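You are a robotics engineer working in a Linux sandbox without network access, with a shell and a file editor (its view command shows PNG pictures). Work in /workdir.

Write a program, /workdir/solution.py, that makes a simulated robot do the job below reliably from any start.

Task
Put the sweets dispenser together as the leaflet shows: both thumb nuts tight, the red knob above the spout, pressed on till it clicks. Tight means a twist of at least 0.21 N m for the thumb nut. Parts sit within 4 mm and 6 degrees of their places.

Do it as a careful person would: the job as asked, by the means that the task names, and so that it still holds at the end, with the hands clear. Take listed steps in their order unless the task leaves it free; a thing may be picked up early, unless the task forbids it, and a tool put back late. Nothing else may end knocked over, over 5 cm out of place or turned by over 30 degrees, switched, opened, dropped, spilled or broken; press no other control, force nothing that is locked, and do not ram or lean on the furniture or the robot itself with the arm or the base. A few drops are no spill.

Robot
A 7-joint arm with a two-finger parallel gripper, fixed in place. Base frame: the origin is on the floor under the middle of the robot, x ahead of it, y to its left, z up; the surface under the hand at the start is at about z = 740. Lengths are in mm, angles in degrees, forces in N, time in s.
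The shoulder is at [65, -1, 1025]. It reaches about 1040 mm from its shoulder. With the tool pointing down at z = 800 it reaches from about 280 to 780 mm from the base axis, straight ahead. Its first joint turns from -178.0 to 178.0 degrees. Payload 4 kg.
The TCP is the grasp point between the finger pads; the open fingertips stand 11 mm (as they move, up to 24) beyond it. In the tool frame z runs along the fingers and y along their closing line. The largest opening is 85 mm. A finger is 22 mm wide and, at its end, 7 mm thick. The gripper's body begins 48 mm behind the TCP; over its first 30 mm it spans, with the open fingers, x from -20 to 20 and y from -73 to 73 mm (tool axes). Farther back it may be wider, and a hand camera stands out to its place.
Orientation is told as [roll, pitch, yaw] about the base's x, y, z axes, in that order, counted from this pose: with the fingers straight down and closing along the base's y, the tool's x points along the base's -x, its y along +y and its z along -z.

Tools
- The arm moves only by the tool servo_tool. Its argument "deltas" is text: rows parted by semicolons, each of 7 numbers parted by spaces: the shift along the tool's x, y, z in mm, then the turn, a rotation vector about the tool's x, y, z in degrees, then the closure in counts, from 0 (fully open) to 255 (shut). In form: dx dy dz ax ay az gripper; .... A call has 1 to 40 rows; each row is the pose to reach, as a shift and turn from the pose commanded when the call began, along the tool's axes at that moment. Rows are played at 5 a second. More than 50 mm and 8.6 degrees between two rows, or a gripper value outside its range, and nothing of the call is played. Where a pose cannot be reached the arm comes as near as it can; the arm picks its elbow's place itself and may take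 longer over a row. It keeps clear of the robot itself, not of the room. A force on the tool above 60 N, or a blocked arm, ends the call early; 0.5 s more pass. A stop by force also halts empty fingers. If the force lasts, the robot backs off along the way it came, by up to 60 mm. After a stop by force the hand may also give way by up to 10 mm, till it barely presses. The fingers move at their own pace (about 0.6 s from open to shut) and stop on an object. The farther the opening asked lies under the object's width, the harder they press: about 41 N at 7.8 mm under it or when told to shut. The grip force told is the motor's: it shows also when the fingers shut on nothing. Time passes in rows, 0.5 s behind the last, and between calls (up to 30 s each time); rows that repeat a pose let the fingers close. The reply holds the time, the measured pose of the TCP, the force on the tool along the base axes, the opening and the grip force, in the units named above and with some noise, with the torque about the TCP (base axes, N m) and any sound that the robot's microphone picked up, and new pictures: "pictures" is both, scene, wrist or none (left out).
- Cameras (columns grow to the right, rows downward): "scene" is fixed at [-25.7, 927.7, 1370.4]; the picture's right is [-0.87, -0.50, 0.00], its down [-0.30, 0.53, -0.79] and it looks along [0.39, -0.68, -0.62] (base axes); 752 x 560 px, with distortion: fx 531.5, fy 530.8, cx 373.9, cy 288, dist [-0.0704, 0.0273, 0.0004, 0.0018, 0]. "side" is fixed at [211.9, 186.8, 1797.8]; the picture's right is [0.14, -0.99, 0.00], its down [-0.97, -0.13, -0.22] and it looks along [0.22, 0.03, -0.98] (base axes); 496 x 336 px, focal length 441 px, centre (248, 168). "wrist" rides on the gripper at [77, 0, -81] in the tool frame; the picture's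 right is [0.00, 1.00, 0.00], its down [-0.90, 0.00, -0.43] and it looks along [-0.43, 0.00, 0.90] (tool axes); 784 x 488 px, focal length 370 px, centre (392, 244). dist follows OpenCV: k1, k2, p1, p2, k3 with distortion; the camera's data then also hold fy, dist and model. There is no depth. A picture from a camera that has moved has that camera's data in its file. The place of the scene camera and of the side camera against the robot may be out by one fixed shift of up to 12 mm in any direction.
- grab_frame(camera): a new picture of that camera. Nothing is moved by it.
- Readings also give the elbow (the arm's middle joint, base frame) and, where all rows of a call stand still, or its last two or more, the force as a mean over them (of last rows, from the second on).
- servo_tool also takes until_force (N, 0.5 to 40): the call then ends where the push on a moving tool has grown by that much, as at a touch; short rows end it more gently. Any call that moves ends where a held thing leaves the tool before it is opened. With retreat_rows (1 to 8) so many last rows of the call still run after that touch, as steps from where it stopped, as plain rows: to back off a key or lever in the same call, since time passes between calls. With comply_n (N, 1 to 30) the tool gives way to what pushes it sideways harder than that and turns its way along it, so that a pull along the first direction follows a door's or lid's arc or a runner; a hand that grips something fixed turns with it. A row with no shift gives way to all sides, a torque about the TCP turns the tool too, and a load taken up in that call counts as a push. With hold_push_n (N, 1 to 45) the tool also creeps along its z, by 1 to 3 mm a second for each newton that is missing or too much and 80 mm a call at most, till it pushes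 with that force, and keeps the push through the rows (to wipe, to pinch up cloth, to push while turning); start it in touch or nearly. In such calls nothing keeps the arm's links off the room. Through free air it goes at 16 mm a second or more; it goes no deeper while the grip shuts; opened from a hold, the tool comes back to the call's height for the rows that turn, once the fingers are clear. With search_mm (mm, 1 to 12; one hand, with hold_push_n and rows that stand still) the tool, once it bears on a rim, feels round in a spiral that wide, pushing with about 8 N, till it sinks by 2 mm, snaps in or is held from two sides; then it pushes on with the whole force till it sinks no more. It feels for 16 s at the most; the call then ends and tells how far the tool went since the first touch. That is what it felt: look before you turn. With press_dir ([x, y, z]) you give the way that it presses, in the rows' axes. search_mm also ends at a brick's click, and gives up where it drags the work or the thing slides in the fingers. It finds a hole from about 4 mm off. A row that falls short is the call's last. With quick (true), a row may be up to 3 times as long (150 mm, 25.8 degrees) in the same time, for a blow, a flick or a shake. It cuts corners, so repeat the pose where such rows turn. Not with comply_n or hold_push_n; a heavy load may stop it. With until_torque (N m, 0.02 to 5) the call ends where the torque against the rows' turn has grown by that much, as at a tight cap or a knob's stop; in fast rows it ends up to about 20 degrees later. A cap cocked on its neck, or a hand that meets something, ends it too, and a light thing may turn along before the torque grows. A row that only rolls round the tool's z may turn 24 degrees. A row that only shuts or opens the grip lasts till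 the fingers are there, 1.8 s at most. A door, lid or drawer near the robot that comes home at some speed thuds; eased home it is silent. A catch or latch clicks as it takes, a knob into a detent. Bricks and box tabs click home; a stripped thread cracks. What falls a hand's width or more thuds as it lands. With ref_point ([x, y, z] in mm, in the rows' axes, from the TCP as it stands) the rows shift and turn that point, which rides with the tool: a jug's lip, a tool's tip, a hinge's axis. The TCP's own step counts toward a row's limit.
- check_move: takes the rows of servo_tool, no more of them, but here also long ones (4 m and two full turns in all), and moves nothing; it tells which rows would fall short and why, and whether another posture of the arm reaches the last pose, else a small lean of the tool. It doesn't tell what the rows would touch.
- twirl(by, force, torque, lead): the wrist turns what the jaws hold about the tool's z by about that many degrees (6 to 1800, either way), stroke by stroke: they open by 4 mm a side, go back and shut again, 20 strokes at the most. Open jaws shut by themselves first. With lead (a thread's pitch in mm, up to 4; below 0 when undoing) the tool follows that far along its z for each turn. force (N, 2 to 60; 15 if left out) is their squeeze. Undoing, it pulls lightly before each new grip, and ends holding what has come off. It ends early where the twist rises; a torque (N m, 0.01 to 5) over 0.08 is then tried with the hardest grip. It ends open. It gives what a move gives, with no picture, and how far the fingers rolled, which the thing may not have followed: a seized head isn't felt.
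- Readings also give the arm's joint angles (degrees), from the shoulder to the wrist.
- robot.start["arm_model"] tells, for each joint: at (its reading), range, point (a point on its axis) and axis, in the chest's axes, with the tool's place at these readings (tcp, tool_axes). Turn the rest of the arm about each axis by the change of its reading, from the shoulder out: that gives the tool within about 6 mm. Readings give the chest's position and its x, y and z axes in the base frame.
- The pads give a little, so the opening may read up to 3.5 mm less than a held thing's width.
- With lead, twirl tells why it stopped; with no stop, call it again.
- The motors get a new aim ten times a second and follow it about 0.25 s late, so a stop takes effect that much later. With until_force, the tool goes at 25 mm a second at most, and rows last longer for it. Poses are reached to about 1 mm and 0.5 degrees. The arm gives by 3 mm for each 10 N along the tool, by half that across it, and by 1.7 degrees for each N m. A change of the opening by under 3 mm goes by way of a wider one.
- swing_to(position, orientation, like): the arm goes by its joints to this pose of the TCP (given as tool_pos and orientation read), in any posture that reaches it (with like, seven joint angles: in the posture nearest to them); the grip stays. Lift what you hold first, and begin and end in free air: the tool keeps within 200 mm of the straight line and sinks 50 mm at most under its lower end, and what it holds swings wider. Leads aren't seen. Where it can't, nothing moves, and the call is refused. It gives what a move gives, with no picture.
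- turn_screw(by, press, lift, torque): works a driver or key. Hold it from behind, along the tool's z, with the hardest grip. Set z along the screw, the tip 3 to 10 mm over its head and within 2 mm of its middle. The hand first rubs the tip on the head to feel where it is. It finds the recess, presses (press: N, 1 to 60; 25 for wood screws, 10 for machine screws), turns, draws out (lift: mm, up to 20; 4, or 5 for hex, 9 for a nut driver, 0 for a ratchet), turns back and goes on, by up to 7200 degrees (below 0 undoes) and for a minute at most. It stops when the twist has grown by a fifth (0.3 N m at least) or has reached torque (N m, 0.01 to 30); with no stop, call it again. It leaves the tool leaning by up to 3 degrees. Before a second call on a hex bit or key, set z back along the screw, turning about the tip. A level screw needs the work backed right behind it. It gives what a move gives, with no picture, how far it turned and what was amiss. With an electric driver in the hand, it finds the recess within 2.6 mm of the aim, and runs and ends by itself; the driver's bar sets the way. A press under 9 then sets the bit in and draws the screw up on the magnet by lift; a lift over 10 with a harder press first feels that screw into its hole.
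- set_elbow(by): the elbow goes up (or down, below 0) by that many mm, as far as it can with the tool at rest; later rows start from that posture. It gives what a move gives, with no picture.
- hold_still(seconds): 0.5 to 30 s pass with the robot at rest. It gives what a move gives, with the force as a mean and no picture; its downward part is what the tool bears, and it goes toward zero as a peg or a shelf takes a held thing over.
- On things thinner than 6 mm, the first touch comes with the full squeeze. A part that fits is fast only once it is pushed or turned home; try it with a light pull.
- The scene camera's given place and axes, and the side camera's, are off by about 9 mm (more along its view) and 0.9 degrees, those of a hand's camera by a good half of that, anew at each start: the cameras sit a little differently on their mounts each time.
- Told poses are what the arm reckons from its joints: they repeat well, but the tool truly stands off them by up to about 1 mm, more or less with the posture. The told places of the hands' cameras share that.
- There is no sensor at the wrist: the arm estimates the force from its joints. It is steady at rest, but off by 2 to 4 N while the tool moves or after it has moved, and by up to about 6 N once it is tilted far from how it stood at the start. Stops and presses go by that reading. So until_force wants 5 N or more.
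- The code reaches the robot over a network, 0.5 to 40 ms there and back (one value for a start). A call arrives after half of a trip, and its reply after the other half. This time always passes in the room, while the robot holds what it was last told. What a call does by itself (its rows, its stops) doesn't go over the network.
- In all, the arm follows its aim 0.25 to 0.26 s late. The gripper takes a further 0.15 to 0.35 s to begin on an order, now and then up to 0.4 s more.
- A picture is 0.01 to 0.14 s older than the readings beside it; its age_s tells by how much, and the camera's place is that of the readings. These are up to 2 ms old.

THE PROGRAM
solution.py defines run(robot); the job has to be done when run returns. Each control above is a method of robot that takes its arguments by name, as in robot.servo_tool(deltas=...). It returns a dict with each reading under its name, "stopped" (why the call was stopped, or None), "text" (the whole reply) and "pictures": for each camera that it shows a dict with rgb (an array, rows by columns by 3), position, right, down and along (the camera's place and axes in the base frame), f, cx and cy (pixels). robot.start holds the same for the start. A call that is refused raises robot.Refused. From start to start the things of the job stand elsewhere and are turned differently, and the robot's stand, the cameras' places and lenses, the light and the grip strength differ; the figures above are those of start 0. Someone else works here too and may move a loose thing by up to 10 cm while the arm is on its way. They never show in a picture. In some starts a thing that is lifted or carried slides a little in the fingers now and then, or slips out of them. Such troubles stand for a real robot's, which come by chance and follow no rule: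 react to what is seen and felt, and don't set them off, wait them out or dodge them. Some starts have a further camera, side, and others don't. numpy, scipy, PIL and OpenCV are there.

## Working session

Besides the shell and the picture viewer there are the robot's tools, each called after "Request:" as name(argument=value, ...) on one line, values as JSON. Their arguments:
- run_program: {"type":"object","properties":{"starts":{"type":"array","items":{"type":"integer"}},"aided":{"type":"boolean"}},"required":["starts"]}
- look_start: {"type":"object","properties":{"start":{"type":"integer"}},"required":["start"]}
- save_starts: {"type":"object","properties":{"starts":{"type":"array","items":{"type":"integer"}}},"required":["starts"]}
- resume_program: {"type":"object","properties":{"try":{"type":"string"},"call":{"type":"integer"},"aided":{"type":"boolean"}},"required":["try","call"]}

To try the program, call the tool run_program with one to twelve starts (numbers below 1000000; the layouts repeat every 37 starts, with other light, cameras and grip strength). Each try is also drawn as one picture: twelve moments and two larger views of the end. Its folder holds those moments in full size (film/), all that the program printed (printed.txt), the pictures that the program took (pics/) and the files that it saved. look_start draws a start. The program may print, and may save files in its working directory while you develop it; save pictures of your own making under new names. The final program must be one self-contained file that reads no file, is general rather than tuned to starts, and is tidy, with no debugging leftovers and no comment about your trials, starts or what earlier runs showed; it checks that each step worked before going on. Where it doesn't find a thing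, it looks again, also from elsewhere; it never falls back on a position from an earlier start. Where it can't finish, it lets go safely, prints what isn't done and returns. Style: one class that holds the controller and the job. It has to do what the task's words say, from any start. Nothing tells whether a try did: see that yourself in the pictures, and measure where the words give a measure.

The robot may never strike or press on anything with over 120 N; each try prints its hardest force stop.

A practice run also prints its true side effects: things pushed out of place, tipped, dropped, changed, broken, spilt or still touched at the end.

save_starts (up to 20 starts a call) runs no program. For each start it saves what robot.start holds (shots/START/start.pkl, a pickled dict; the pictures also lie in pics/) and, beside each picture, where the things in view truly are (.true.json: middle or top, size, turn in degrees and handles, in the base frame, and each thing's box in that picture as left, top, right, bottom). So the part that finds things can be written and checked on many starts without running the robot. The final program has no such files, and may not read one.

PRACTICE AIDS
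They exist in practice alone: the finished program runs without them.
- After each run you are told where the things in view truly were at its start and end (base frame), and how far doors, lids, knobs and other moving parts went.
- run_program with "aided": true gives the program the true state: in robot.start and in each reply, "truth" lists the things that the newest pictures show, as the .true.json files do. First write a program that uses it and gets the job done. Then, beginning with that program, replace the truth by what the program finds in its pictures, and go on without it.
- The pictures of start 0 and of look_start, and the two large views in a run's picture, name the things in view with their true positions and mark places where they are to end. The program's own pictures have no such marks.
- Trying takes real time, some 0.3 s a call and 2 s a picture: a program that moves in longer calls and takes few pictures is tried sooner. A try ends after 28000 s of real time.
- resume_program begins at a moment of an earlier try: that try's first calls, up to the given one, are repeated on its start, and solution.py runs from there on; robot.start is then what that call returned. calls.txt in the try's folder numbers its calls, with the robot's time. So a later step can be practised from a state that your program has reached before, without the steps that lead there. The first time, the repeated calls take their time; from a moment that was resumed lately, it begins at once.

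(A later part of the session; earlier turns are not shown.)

View /workdir/dev/sheet0.png

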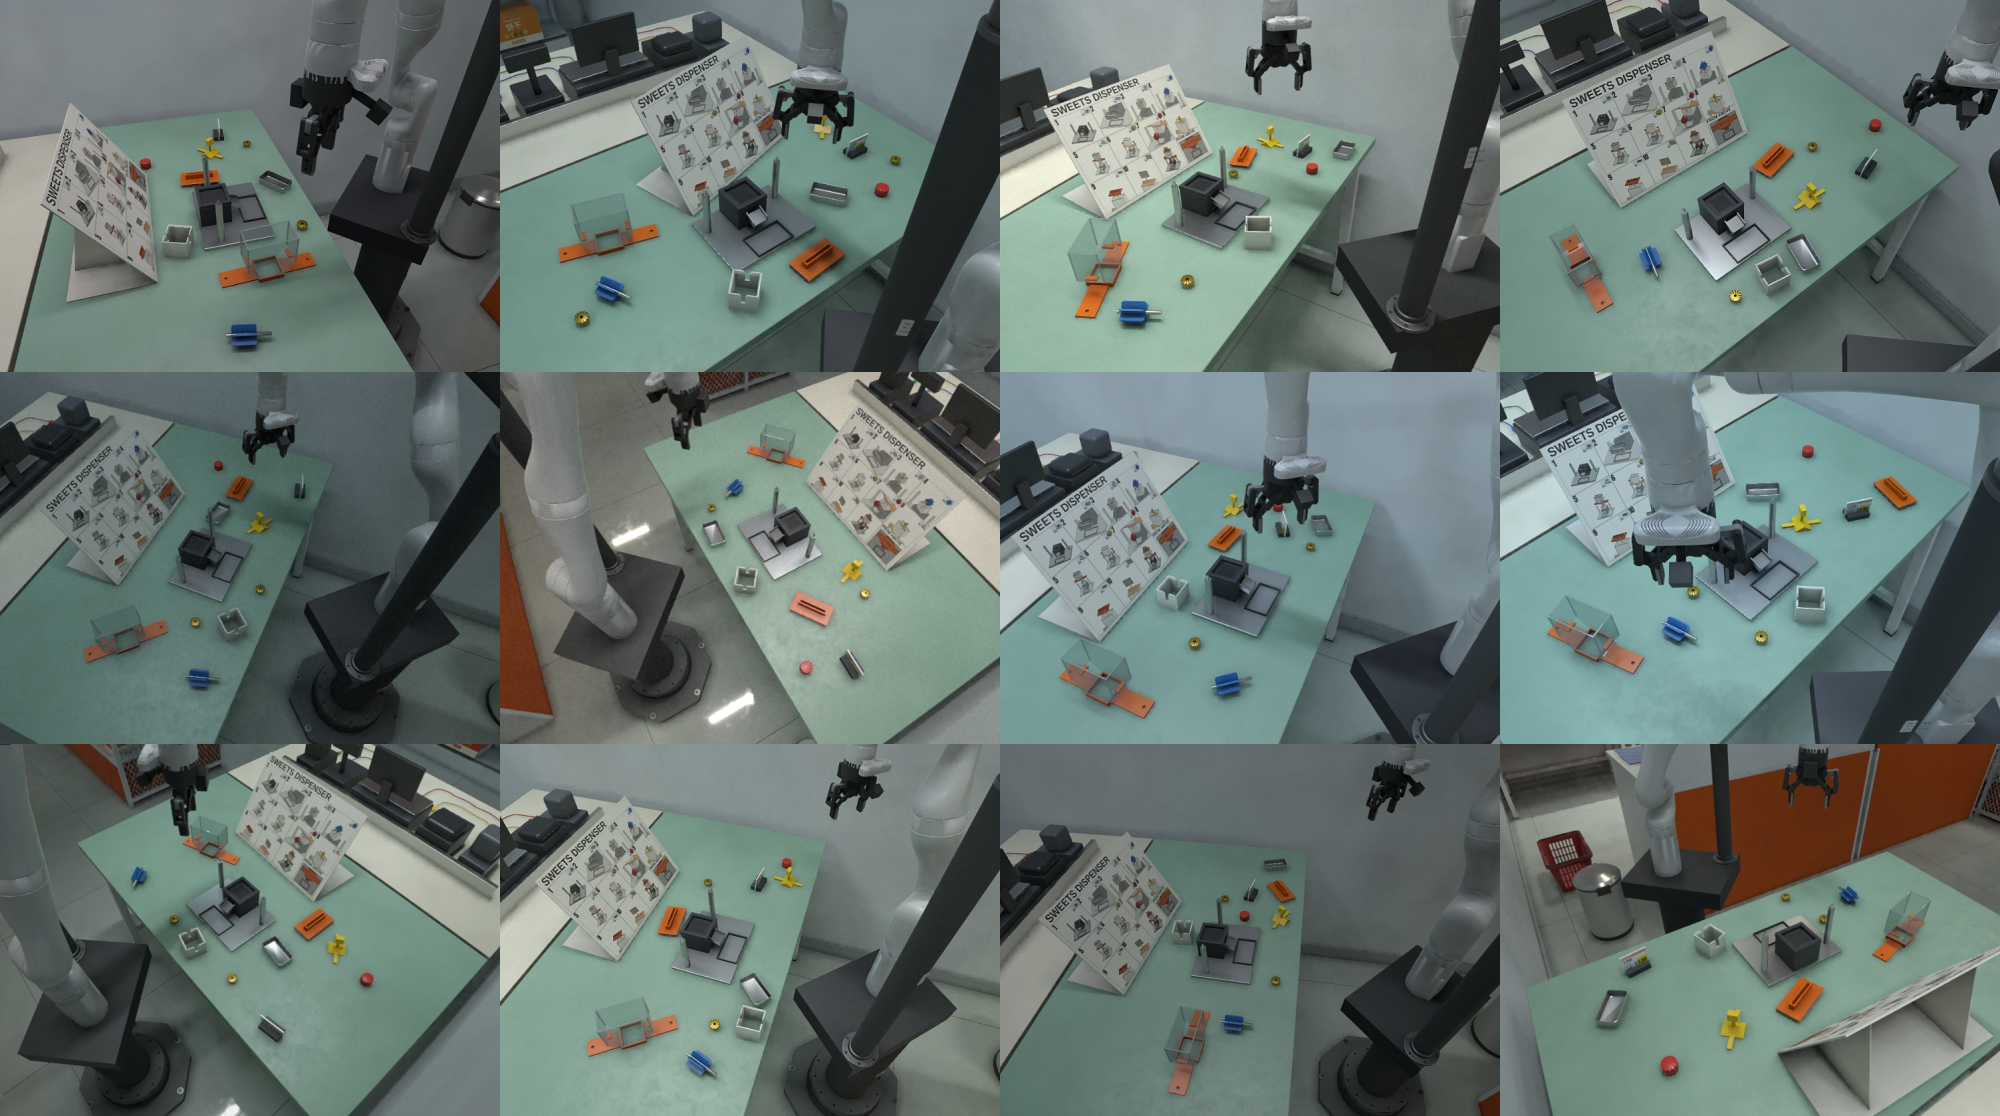

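View /workdir/dev/sheet12.png

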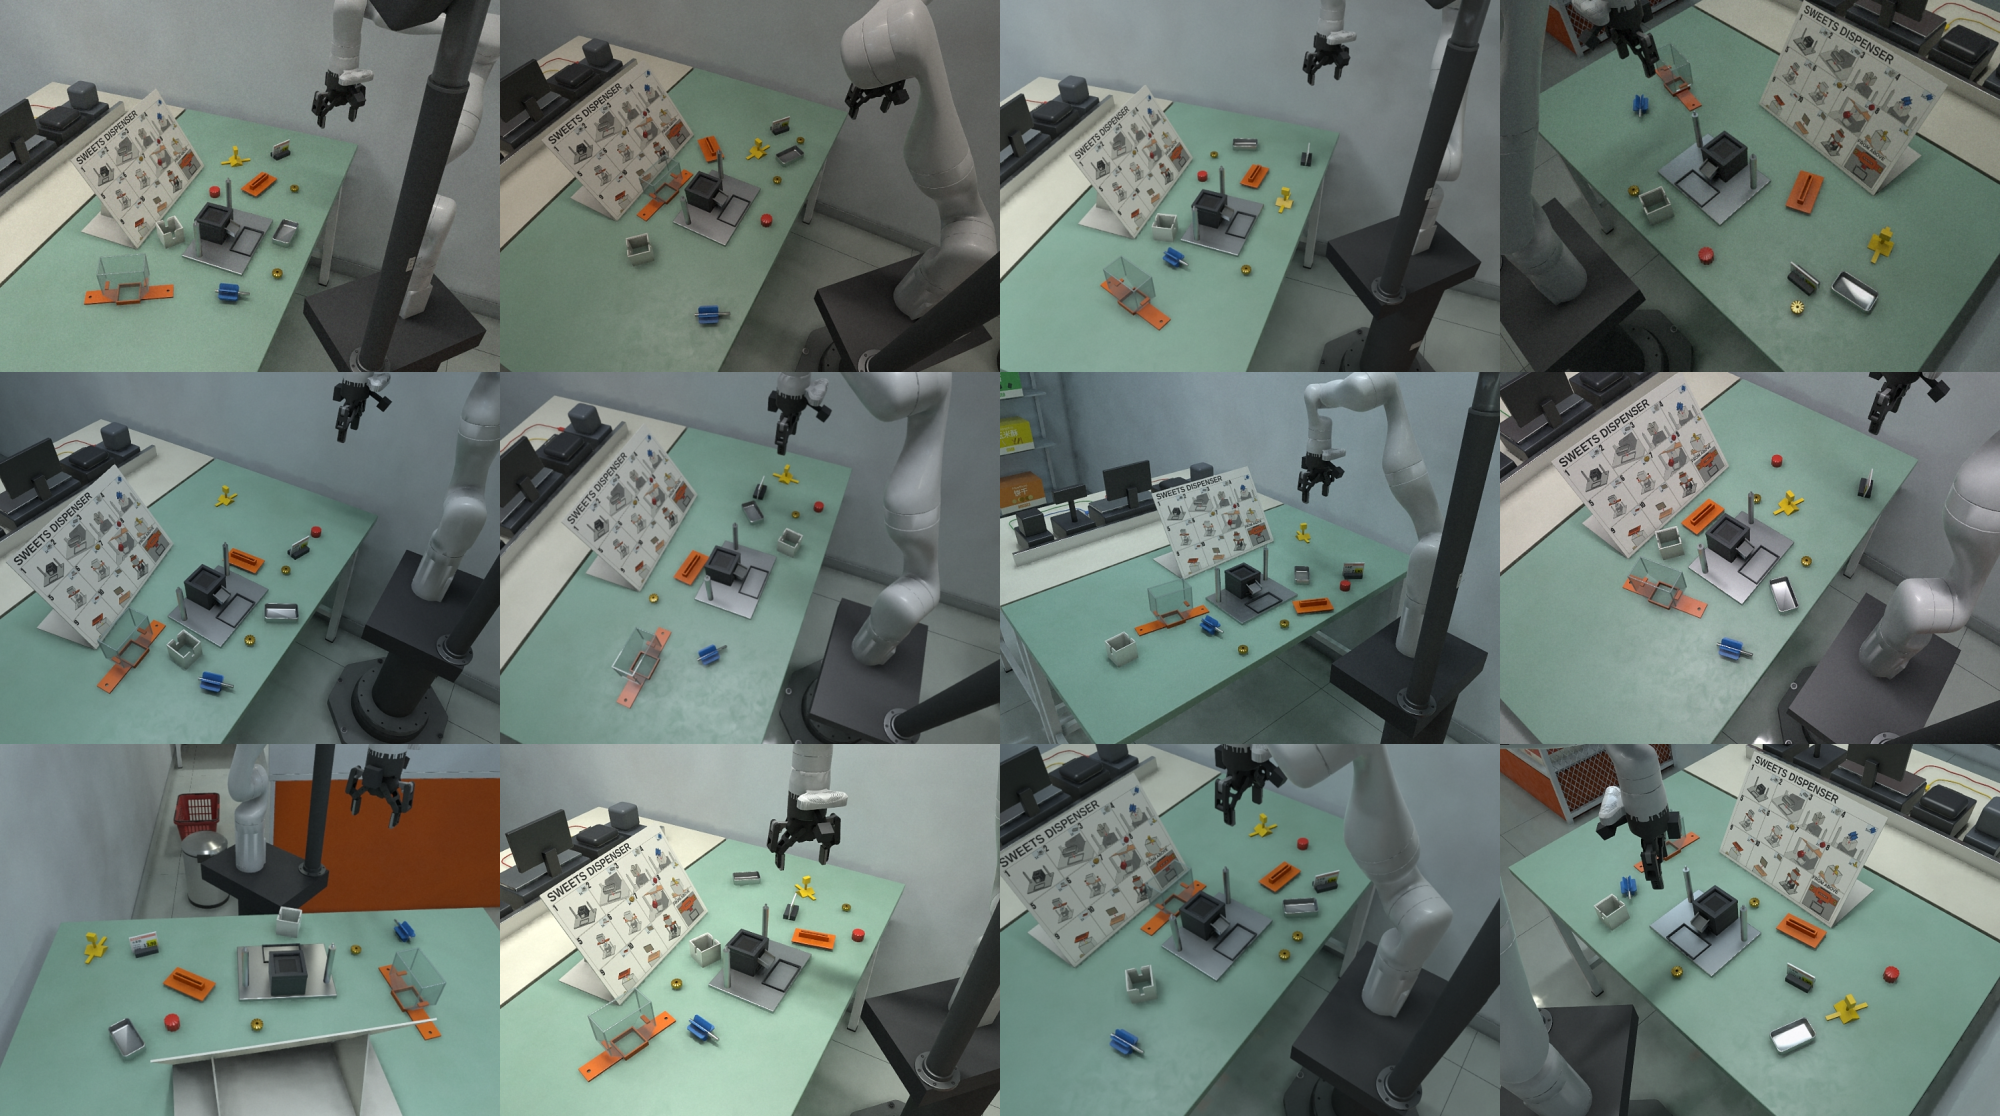

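```bash
cd /workdir && cat > dev/stat.py <<'E'
import pickle,json,glob,numpy as np,cv2,os
import matplotlib
E
python3 -c "import matplotlib; print('mpl')"; python3 -c "import torch" ; python3 -c "import sklearn"; python3 -c "import numba"; which gcc g++ cc; pip list 2>/dev/null | head -40
cat > dev/lay.py <<'E'
import pickle,json,glob,numpy as np,cv2,os
def truth(s):
    T={}
    for f in glob.glob(f'/workdir/shots/{s}/pics/*.true.json'):
        for t in json.load(open(f))['things']:
            T[(t['name'],tuple(t['centre']))]=t
    return [T[k] for k in sorted(T)]
if __name__=='__main__':
  for s in range(37):
    T=truth(s)
    g=lambda n:[(t['centre'],t['yaw'],t['size']) for t in T if t['name']==n]
    print(s,len(T),g('dispenser stand'),g('leaflet'), 'maxr',max((round(np.hypot(*t['centre'][:2])),t['name']) for t in T if t['name']!='leaflet'),'minr',min((round(np.hypot(*t['centre'][:2])),t['name']) for t in T))
  S={}
  for s in range(37):
    for t in truth(s): S.setdefault(t['name'],set()).add((tuple(t['size']),t['tilt'],tuple(t['foot_top_z'])))
  for k in S: print(k,S[k])
E
python3 dev/lay.py
```

```text
0 11 [([393.0, 351.0, 808.0], -45.0, [230.0, 177.0, 136.0])] [] maxr (806, 'dispenser knob') minr (366, 'thumb nut')
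1 13 [([358.0, 386.0, 808.0], -45.0, [230.0, 177.0, 136.0])] [([598.0, 522.0, 873.0], -27.0, [420.0, 193.0, 265.0])] maxr (815, 'hopper baffle') minr (366, 'hopper lid')
2 12 [([358.0, 457.0, 808.0], -45.0, [230.0, 177.0, 136.0])] [] maxr (759, 'sweets hopper') minr (448, 'wheel housing')
3 11 [] [] maxr (855, 'sweets hopper') minr (468, 'catch dish')
4 12 [([393.0, 422.0, 808.0], -45.0, [230.0, 177.0, 136.0])] [] maxr (847, 'dispenser knob') minr (407, 'thumb nut')
5 11 [([429.0, 386.0, 808.0], -45.0, [230.0, 177.0, 136.0])] [] maxr (818, 'sweets hopper') minr (416, 'catch dish')
6 11 [([429.0, 387.0, 808.0], -45.0, [230.0, 177.0, 136.0])] [] maxr (860, 'hopper baffle') minr (534, 'paddle wheel')
7 11 [([429.0, 316.0, 808.0], -45.0, [230.0, 177.0, 136.0])] [] maxr (879, 'dispenser knob') minr (374, 'wheel housing')
8 11 [([393.0, 351.0, 808.0], -45.0, [230.0, 177.0, 136.0])] [] maxr (805, 'dispenser knob') minr (370, 'wheel housing')
9 11 [] [] maxr (702, 'thumb nut') minr (378, 'catch dish')
10 10 [] [] maxr (787, 'wheel housing') minr (467, 'thumb nut')
11 11 [([358.0, 457.0, 808.0], -45.0, [230.0, 177.0, 136.0])] [] maxr (804, 'dispenser knob') minr (443, 'thumb nut')
12 12 [([429.0, 316.0, 808.0], -45.0, [230.0, 177.0, 136.0])] [] maxr (789, 'hopper baffle') minr (356, 'thumb nut')
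13 11 [] [] maxr (816, 'hopper lid') minr (480, 'dispenser knob')
14 11 [] [] maxr (799, 'sweets hopper') minr (439, 'hopper baffle')
15 11 [([476.0, -30.0, 808.0], -90.0, [230.0, 177.0, 136.0])] [] maxr (747, 'hopper baffle') minr (316, 'wheel housing')
16 11 [] [] maxr (870, 'sweets hopper') minr (438, 'dispenser knob')
17 12 [([476.0, -80.0, 808.0], -90.0, [230.0, 177.0, 136.0])] [] maxr (722, 'hopper baffle') minr (441, 'wheel housing')
18 13 [([527.0, 170.0, 808.0], -90.0, [230.0, 177.0, 136.0])] [([854.0, 63.0, 873.0], -89.0, [420.0, 193.0, 265.0])] maxr (815, 'wheel housing') minr (371, 'hopper lid')
19 11 [] [] maxr (696, 'dispenser knob') minr (322, 'catch dish')
20 11 [([358.0, 386.0, 808.0], -45.0, [230.0, 177.0, 136.0])] [] maxr (789, 'catch dish') minr (372, 'wheel housing')
21 12 [([323.0, 422.0, 808.0], -45.0, [230.0, 177.0, 136.0])] [] maxr (830, 'catch dish') minr (398, 'dispenser knob')
22 13 [([477.0, 70.0, 808.0], -90.0, [230.0, 177.0, 136.0])] [([788.0, 145.0, 873.0], -90.0, [420.0, 193.0, 265.0])] maxr (714, 'hopper baffle') minr (304, 'thumb nut')
23 13 [([323.0, 422.0, 808.0], -45.0, [230.0, 177.0, 136.0])] [([572.0, 633.0, 873.0], -47.0, [420.0, 193.0, 265.0])] maxr (803, 'dispenser knob') minr (393, 'thumb nut')
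24 13 [([287.0, 457.0, 808.0], -45.0, [230.0, 177.0, 136.0])] [([587.0, 612.0, 873.0], -49.0, [420.0, 193.0, 265.0])] maxr (768, 'hopper baffle') minr (391, 'catch dish')
25 11 [] [] maxr (768, 'sweets hopper') minr (490, 'thumb nut')
26 11 [] [] maxr (757, 'sweets hopper') minr (388, 'wheel housing')
27 11 [([394.0, 422.0, 808.0], -45.0, [230.0, 177.0, 136.0])] [] maxr (812, 'hopper lid') minr (402, 'thumb nut')
28 12 [([394.0, 422.0, 808.0], -45.0, [230.0, 177.0, 136.0])] [] maxr (819, 'hopper lid') minr (440, 'catch dish')
29 11 [([323.0, 422.0, 808.0], -45.0, [230.0, 177.0, 136.0])] [] maxr (726, 'sweets hopper') minr (390, 'thumb nut')
30 13 [([358.0, 387.0, 808.0], -45.0, [230.0, 177.0, 136.0])] [([630.0, 607.0, 873.0], -43.0, [420.0, 193.0, 265.0])] maxr (707, 'hopper baffle') minr (366, 'wheel housing')
31 11 [([393.0, 351.0, 808.0], -45.0, [230.0, 177.0, 136.0])] [] maxr (839, 'dispenser knob') minr (377, 'catch dish')
32 13 [([358.0, 387.0, 808.0], -45.0, [230.0, 177.0, 136.0])] [([547.0, 577.0, 873.0], -44.0, [420.0, 193.0, 265.0])] maxr (772, 'hopper baffle') minr (410, 'wheel housing')
33 11 [([394.0, 422.0, 808.0], -45.0, [230.0, 177.0, 136.0])] [] maxr (785, 'wheel housing') minr (460, 'thumb nut')
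34 11 [] [] maxr (797, 'sweets hopper') minr (359, 'thumb nut')
35 12 [([627.0, 120.0, 808.0], -90.0, [230.0, 177.0, 136.0])] [] maxr (924, 'hopper baffle') minr (523, 'catch dish')
36 10 [] [] maxr (926, 'hopper baffle') minr (506, 'thumb nut')
catch dish {((90.0, 51.0, 22.0), 0, (740.0, 762.0))}
dispenser knob {((34.0, 34.0, 24.0), 0, (740.0, 764.0))}
dispenser stand {((230.0, 177.0, 136.0), 0, (740.0, 875.0))}
hopper baffle {((101.0, 49.0, 60.0), 0, (740.0, 800.0))}
hopper lid {((114.0, 62.0, 28.0), 0, (740.0, 768.0))}
paddle wheel {((42.0, 38.0, 85.0), 90, (740.0, 778.0))}
sweets hopper {((220.0, 58.0, 115.0), 0, (740.0, 855.0))}
sweets ticket {((70.0, 3.0, 50.0), 5, (745.0, 795.0))}
thumb nut {((28.0, 28.0, 15.0), 0, (740.0, 755.0))}
wheel housing {((58.0, 58.0, 53.0), 0, (740.0, 793.0))}
leaflet {((420.0, 193.0, 265.0), 0, (740.0, 1005.0))}
ticket rest {((60.0, 36.0, 16.0), 0, (740.0, 756.0))}Traceback (most recent call last):
  File "<string>", line 1, in <module>
    import matplotlib; print('mpl')
    ^^^^^^^^^^^^^^^^^
ModuleNotFoundError: No module named 'matplotlib'
Traceback (most recent call last):
  File "<string>", line 1, in <module>
    import torch
ModuleNotFoundError: No module named 'torch'
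Traceback (most recent call last):
  File "<string>", line 1, in <module>
    import sklearn
ModuleNotFoundError: No module named 'sklearn'
Traceback (most recent call last):
  File "<string>", line 1, in <module>
    import numba
ModuleNotFoundError: No module named 'numba'
which: no gcc in (/usr/local/sbin:/usr/local/bin:/usr/sbin:/usr/bin:/sbin:/bin)
which: no g++ in (/usr/local/sbin:/usr/local/bin:/usr/sbin:/usr/bin:/sbin:/bin)
which: no cc in (/usr/local/sbin:/usr/local/bin:/usr/sbin:/usr/bin:/sbin:/bin)
```

```bash
cd /workdir && cat > dev/base.py <<'E'
import numpy as np, cv2, pickle, math
from scipy.spatial.transform import Rotation as Rot
R0=np.diag([-1.,1.,-1.])
def Rof(o): return Rot.from_euler('xyz',o,degrees=True).as_matrix()@R0
def oof(R): return Rot.from_matrix(R@R0).as_euler('xyz',degrees=True)
def Rz(a): return Rot.from_euler('z',a,degrees=True).as_matrix()
CAM=np.array([77.,0,-81]); ALONG=np.array([-0.4286,0,0.9035])
class B:
    def __init__(s,robot):
        s.r=robot; s.last=robot.start; s.g=0; s.n=0
        s.sync()
    def sync(s):
        s.p=np.array(s.last['tool_pos'],float); s.R=Rof(s.last['orientation'])
    def pos(s): return np.array(s.last['tool_pos'],float)
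    def rows(s,p,R,step=45,astep=8,g=None,hold=0):
        g=s.g if g is None else g
        d=s.R.T@(np.array(p,float)-s.p); w=Rot.from_matrix(s.R.T@R).as_rotvec(degrees=True)
        n=max(1,int(np.ceil(max(np.linalg.norm(d)/step,np.linalg.norm(w)/astep))))
        rows=[np.r_[d*k/n,w*k/n,g] for k in range(1,n+1)]
        rows+= [rows[-1]]*hold
        return rows
    def txt(s,rows): return '; '.join(' '.join('%.3f'%v for v in r[:6])+' %d'%r[6] for r in rows)
    def go(s,p,R=None,step=45,astep=8,g=None,hold=0,**k):
        R=s.R if R is None else R
        if g is not None: s.g=g
        rows=s.rows(p,R,step,astep,hold=hold)
        s.last=s.r.servo_tool(deltas=s.txt(rows[:40]),**k)
        if s.last['stopped'] or len(rows)>40:
            print('STOP',s.last['text']); s.sync()
        else: s.p=np.array(p,float); s.R=R
        e=np.linalg.norm(s.pos()-p)
        if e>3: print('off by',e,s.last['text'])
        return s.last
    def snap(s,name,cam='wrist'):
        r=s.r.grab_frame(camera=cam)
        d=dict(r['pictures'][cam]); d['tool_pos']=s.last['tool_pos']; d['orientation']=s.last['orientation']; d['truth']=r.get('truth'); d['joints']=s.last['joint angles']; d['width']=s.last['gripper_width']
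        pickle.dump(d,open(name+'.pkl','wb'))
        return d
    def campose(s,target,dist,R):
        c=np.array(target,float)-dist*(R@ALONG)
        return c-R@CAM
E
cat > dev/e1.py <<'E'
def run(robot):
    b=B(robot)
    print(robot.start.keys())
    c=np.array([854.,63,0]); 
    # leaflet plane guess: bottom front at x=c-96, leaning back
    R=Rof([0,-30,0])
    b.go([520,63,1120],R)
    b.go(b.campose([830,63,873],330,R),R,hold=2); b.snap('all')
    for i,(z,dx,pit) in enumerate([(940,0+15,-35),(860,-27,-28),(780,-72,-15)]):
        R=Rof([0,pit,0])
        ys=[-150,-50,50,150]
        for j,dy in enumerate(ys if i%2==0 else ys[::-1]):
            b.go(b.campose([854+dx,63+dy,z],185,R),R,hold=2); b.snap(f'l{i}_{dy}')
    b.go(b.pos()+[-100,0,150])
E
cat dev/base.py dev/e1.py > solution.py
```

```text
(no output)
```

Request:
run_program(starts=[18], aided=true)

```text
start 18: the program ran to its end; ended at 25 s after 28 calls; force stops 0; side effects: none; picture: runs/004_start18/film.png
truly, at the start (base frame, mm): catch dish middle [506.0, -34.0, 751.0], turned 135.0 degrees; wheel housing middle [541.0, 610.0, 766.0], turned 2.0 degrees; paddle wheel middle [472.0, 364.0, 759.0], turned -84.0 degrees; sweets hopper middle [590.0, 421.0, 797.0], turned 81.0 degrees; hopper baffle middle [712.0, -258.0, 770.0], turned 158.0 degrees; hopper lid middle [365.0, 66.0, 754.0], turned -121.0 degrees; sweets ticket middle [401.0, -170.0, 770.0], turned -129.0 degrees; thumb nut middle [357.0, 195.0, 747.0], turned -21.0 degrees; thumb nut middle [349.0, 357.0, 747.0], turned 12.0 degrees; dispenser knob middle [369.0, -90.0, 752.0], turned -67.0 degrees; ticket rest middle [402.0, -171.0, 748.0], turned -129.0 degrees; dispenser stand middle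 [527.0, 170.0, 808.0], turned -90.0 degrees; leaflet middle [854.0, 63.0, 873.0], turned -89.0 degrees
truly, at the end (base frame, mm): catch dish middle [506.0, -34.0, 751.0], turned 135.0 degrees; wheel housing middle [541.0, 610.0, 766.0], turned 2.0 degrees; paddle wheel middle [472.0, 364.0, 759.0], turned -84.0 degrees; sweets hopper middle [590.0, 421.0, 797.0], turned 81.0 degrees; hopper baffle middle [712.0, -258.0, 770.0], turned 158.0 degrees; hopper lid middle [365.0, 66.0, 754.0], turned -121.0 degrees; sweets ticket middle [401.0, -170.0, 770.0], turned -129.0 degrees; thumb nut middle [357.0, 195.0, 747.0], turned -21.0 degrees; thumb nut middle [349.0, 357.0, 747.0], turned 12.0 degrees; dispenser knob middle [369.0, -90.0, 752.0], turned -67.0 degrees; dispenser stand middle [527.0, 170.0, 808.0], turned -90.0 degrees; leaflet middle [854.0, 63.0, 873.0], turned -89.0 degrees
dict_keys(['stopped', 'text', 't', 'tool_pos', 'orientation', 'force', 'ft_torque', 'gripper_width', 'finger_force', 'joint angles', 'elbow', 'chest position', 'chest axes', 'truth', 'pictures', 'arm_model'])
```

```bash
cd /workdir && ls -R runs/004_start18 | head -80; cat runs/004_start18/calls.txt | head; cat runs/004_start18/printed.txt
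```

```text
runs/004_start18:
all.pkl
calls.txt
film
film.png
l0_-150.pkl
l0_-50.pkl
l0_150.pkl
l0_50.pkl
l1_-150.pkl
l1_-50.pkl
l1_150.pkl
l1_50.pkl
l2_-150.pkl
l2_-50.pkl
l2_150.pkl
l2_50.pkl
pics
printed.txt
solution.py

runs/004_start18/film:
00_0s.png
01_0s.png
02_5s.png
03_5s.png
04_10s.png
05_10s.png
06_16s.png
07_16s.png
08_22s.png
09_22s.png
10_25s.png
11_25s.png

runs/004_start18/pics:
000_scene.json
000_scene.png
000_side.json
000_side.png
000_wrist.json
000_wrist.png
004_wrist.json
004_wrist.png
006_wrist.json
006_wrist.png
008_wrist.json
008_wrist.png
011_wrist.json
011_wrist.png
013_wrist.json
013_wrist.png
015_wrist.json
015_wrist.png
017_wrist.json
017_wrist.png
020_wrist.json
020_wrist.png
022_wrist.json
022_wrist.png
024_wrist.json
024_wrist.png
026_wrist.json
026_wrist.png
029_wrist.json
029_wrist.png
031_wrist.json
031_wrist.png
1 3.0 s servo_tool
2 5.0 s servo_tool
3 5.0 s grab_frame
4 7.0 s servo_tool
5 7.0 s grab_frame
6 8.6 s servo_tool
7 8.6 s grab_frame
8 10.1 s servo_tool
9 10.1 s grab_frame
10 11.7 s servo_tool
dict_keys(['stopped', 'text', 't', 'tool_pos', 'orientation', 'force', 'ft_torque', 'gripper_width', 'finger_force', 'joint angles', 'elbow', 'chest position', 'chest axes', 'truth', 'pictures', 'arm_model'])
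```

View /workdir/runs/004_start18/film.png

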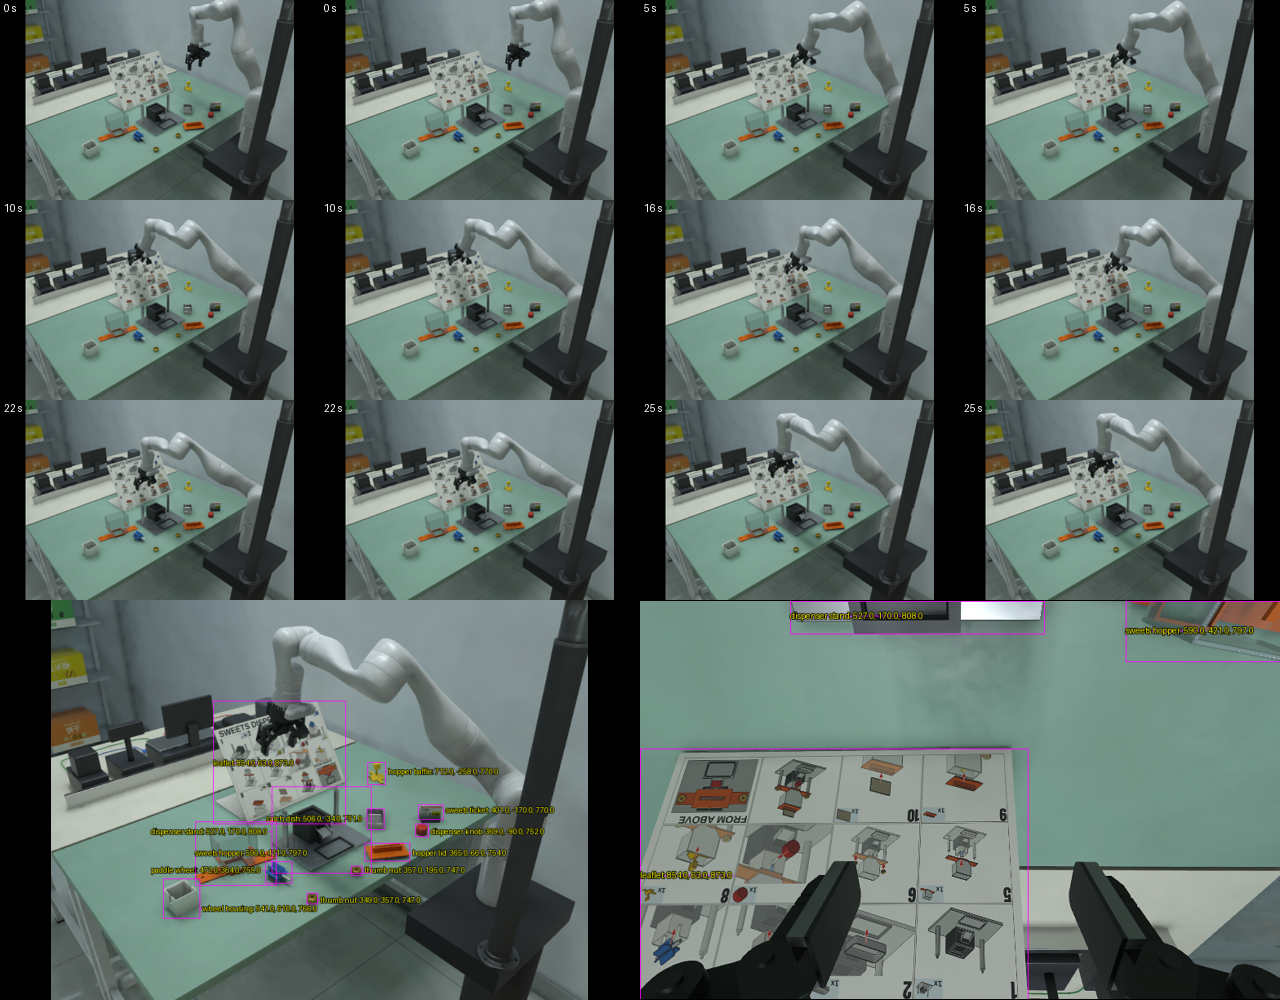

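```bash
cd /workdir && cat > dev/v1.py <<'E'
import pickle,cv2,numpy as np
D='runs/004_start18/'
def L(n): 
    im=pickle.load(open(D+n+'.pkl','rb'))['rgb'][::-1,::-1].astype(float)
    return np.clip(im*1.6,0,255).astype(np.uint8)
cv2.imwrite('dev/a.png',cv2.resize(L('all'),None,fx=2,fy=2,interpolation=cv2.INTER_CUBIC)[...,::-1])
for i in range(3):
    ims=[cv2.resize(L(f'l{i}_{dy}')[110:420,230:560],None,fx=2.6,fy=2.6,interpolation=cv2.INTER_CUBIC) for dy in (150,50,-50,-150)]
    cv2.imwrite(f'dev/b{i}.png',np.vstack([np.hstack(ims[:2]),np.hstack(ims[2:])])[...,::-1])
E
python3 dev/v1.py
```

```text
(no output)
```

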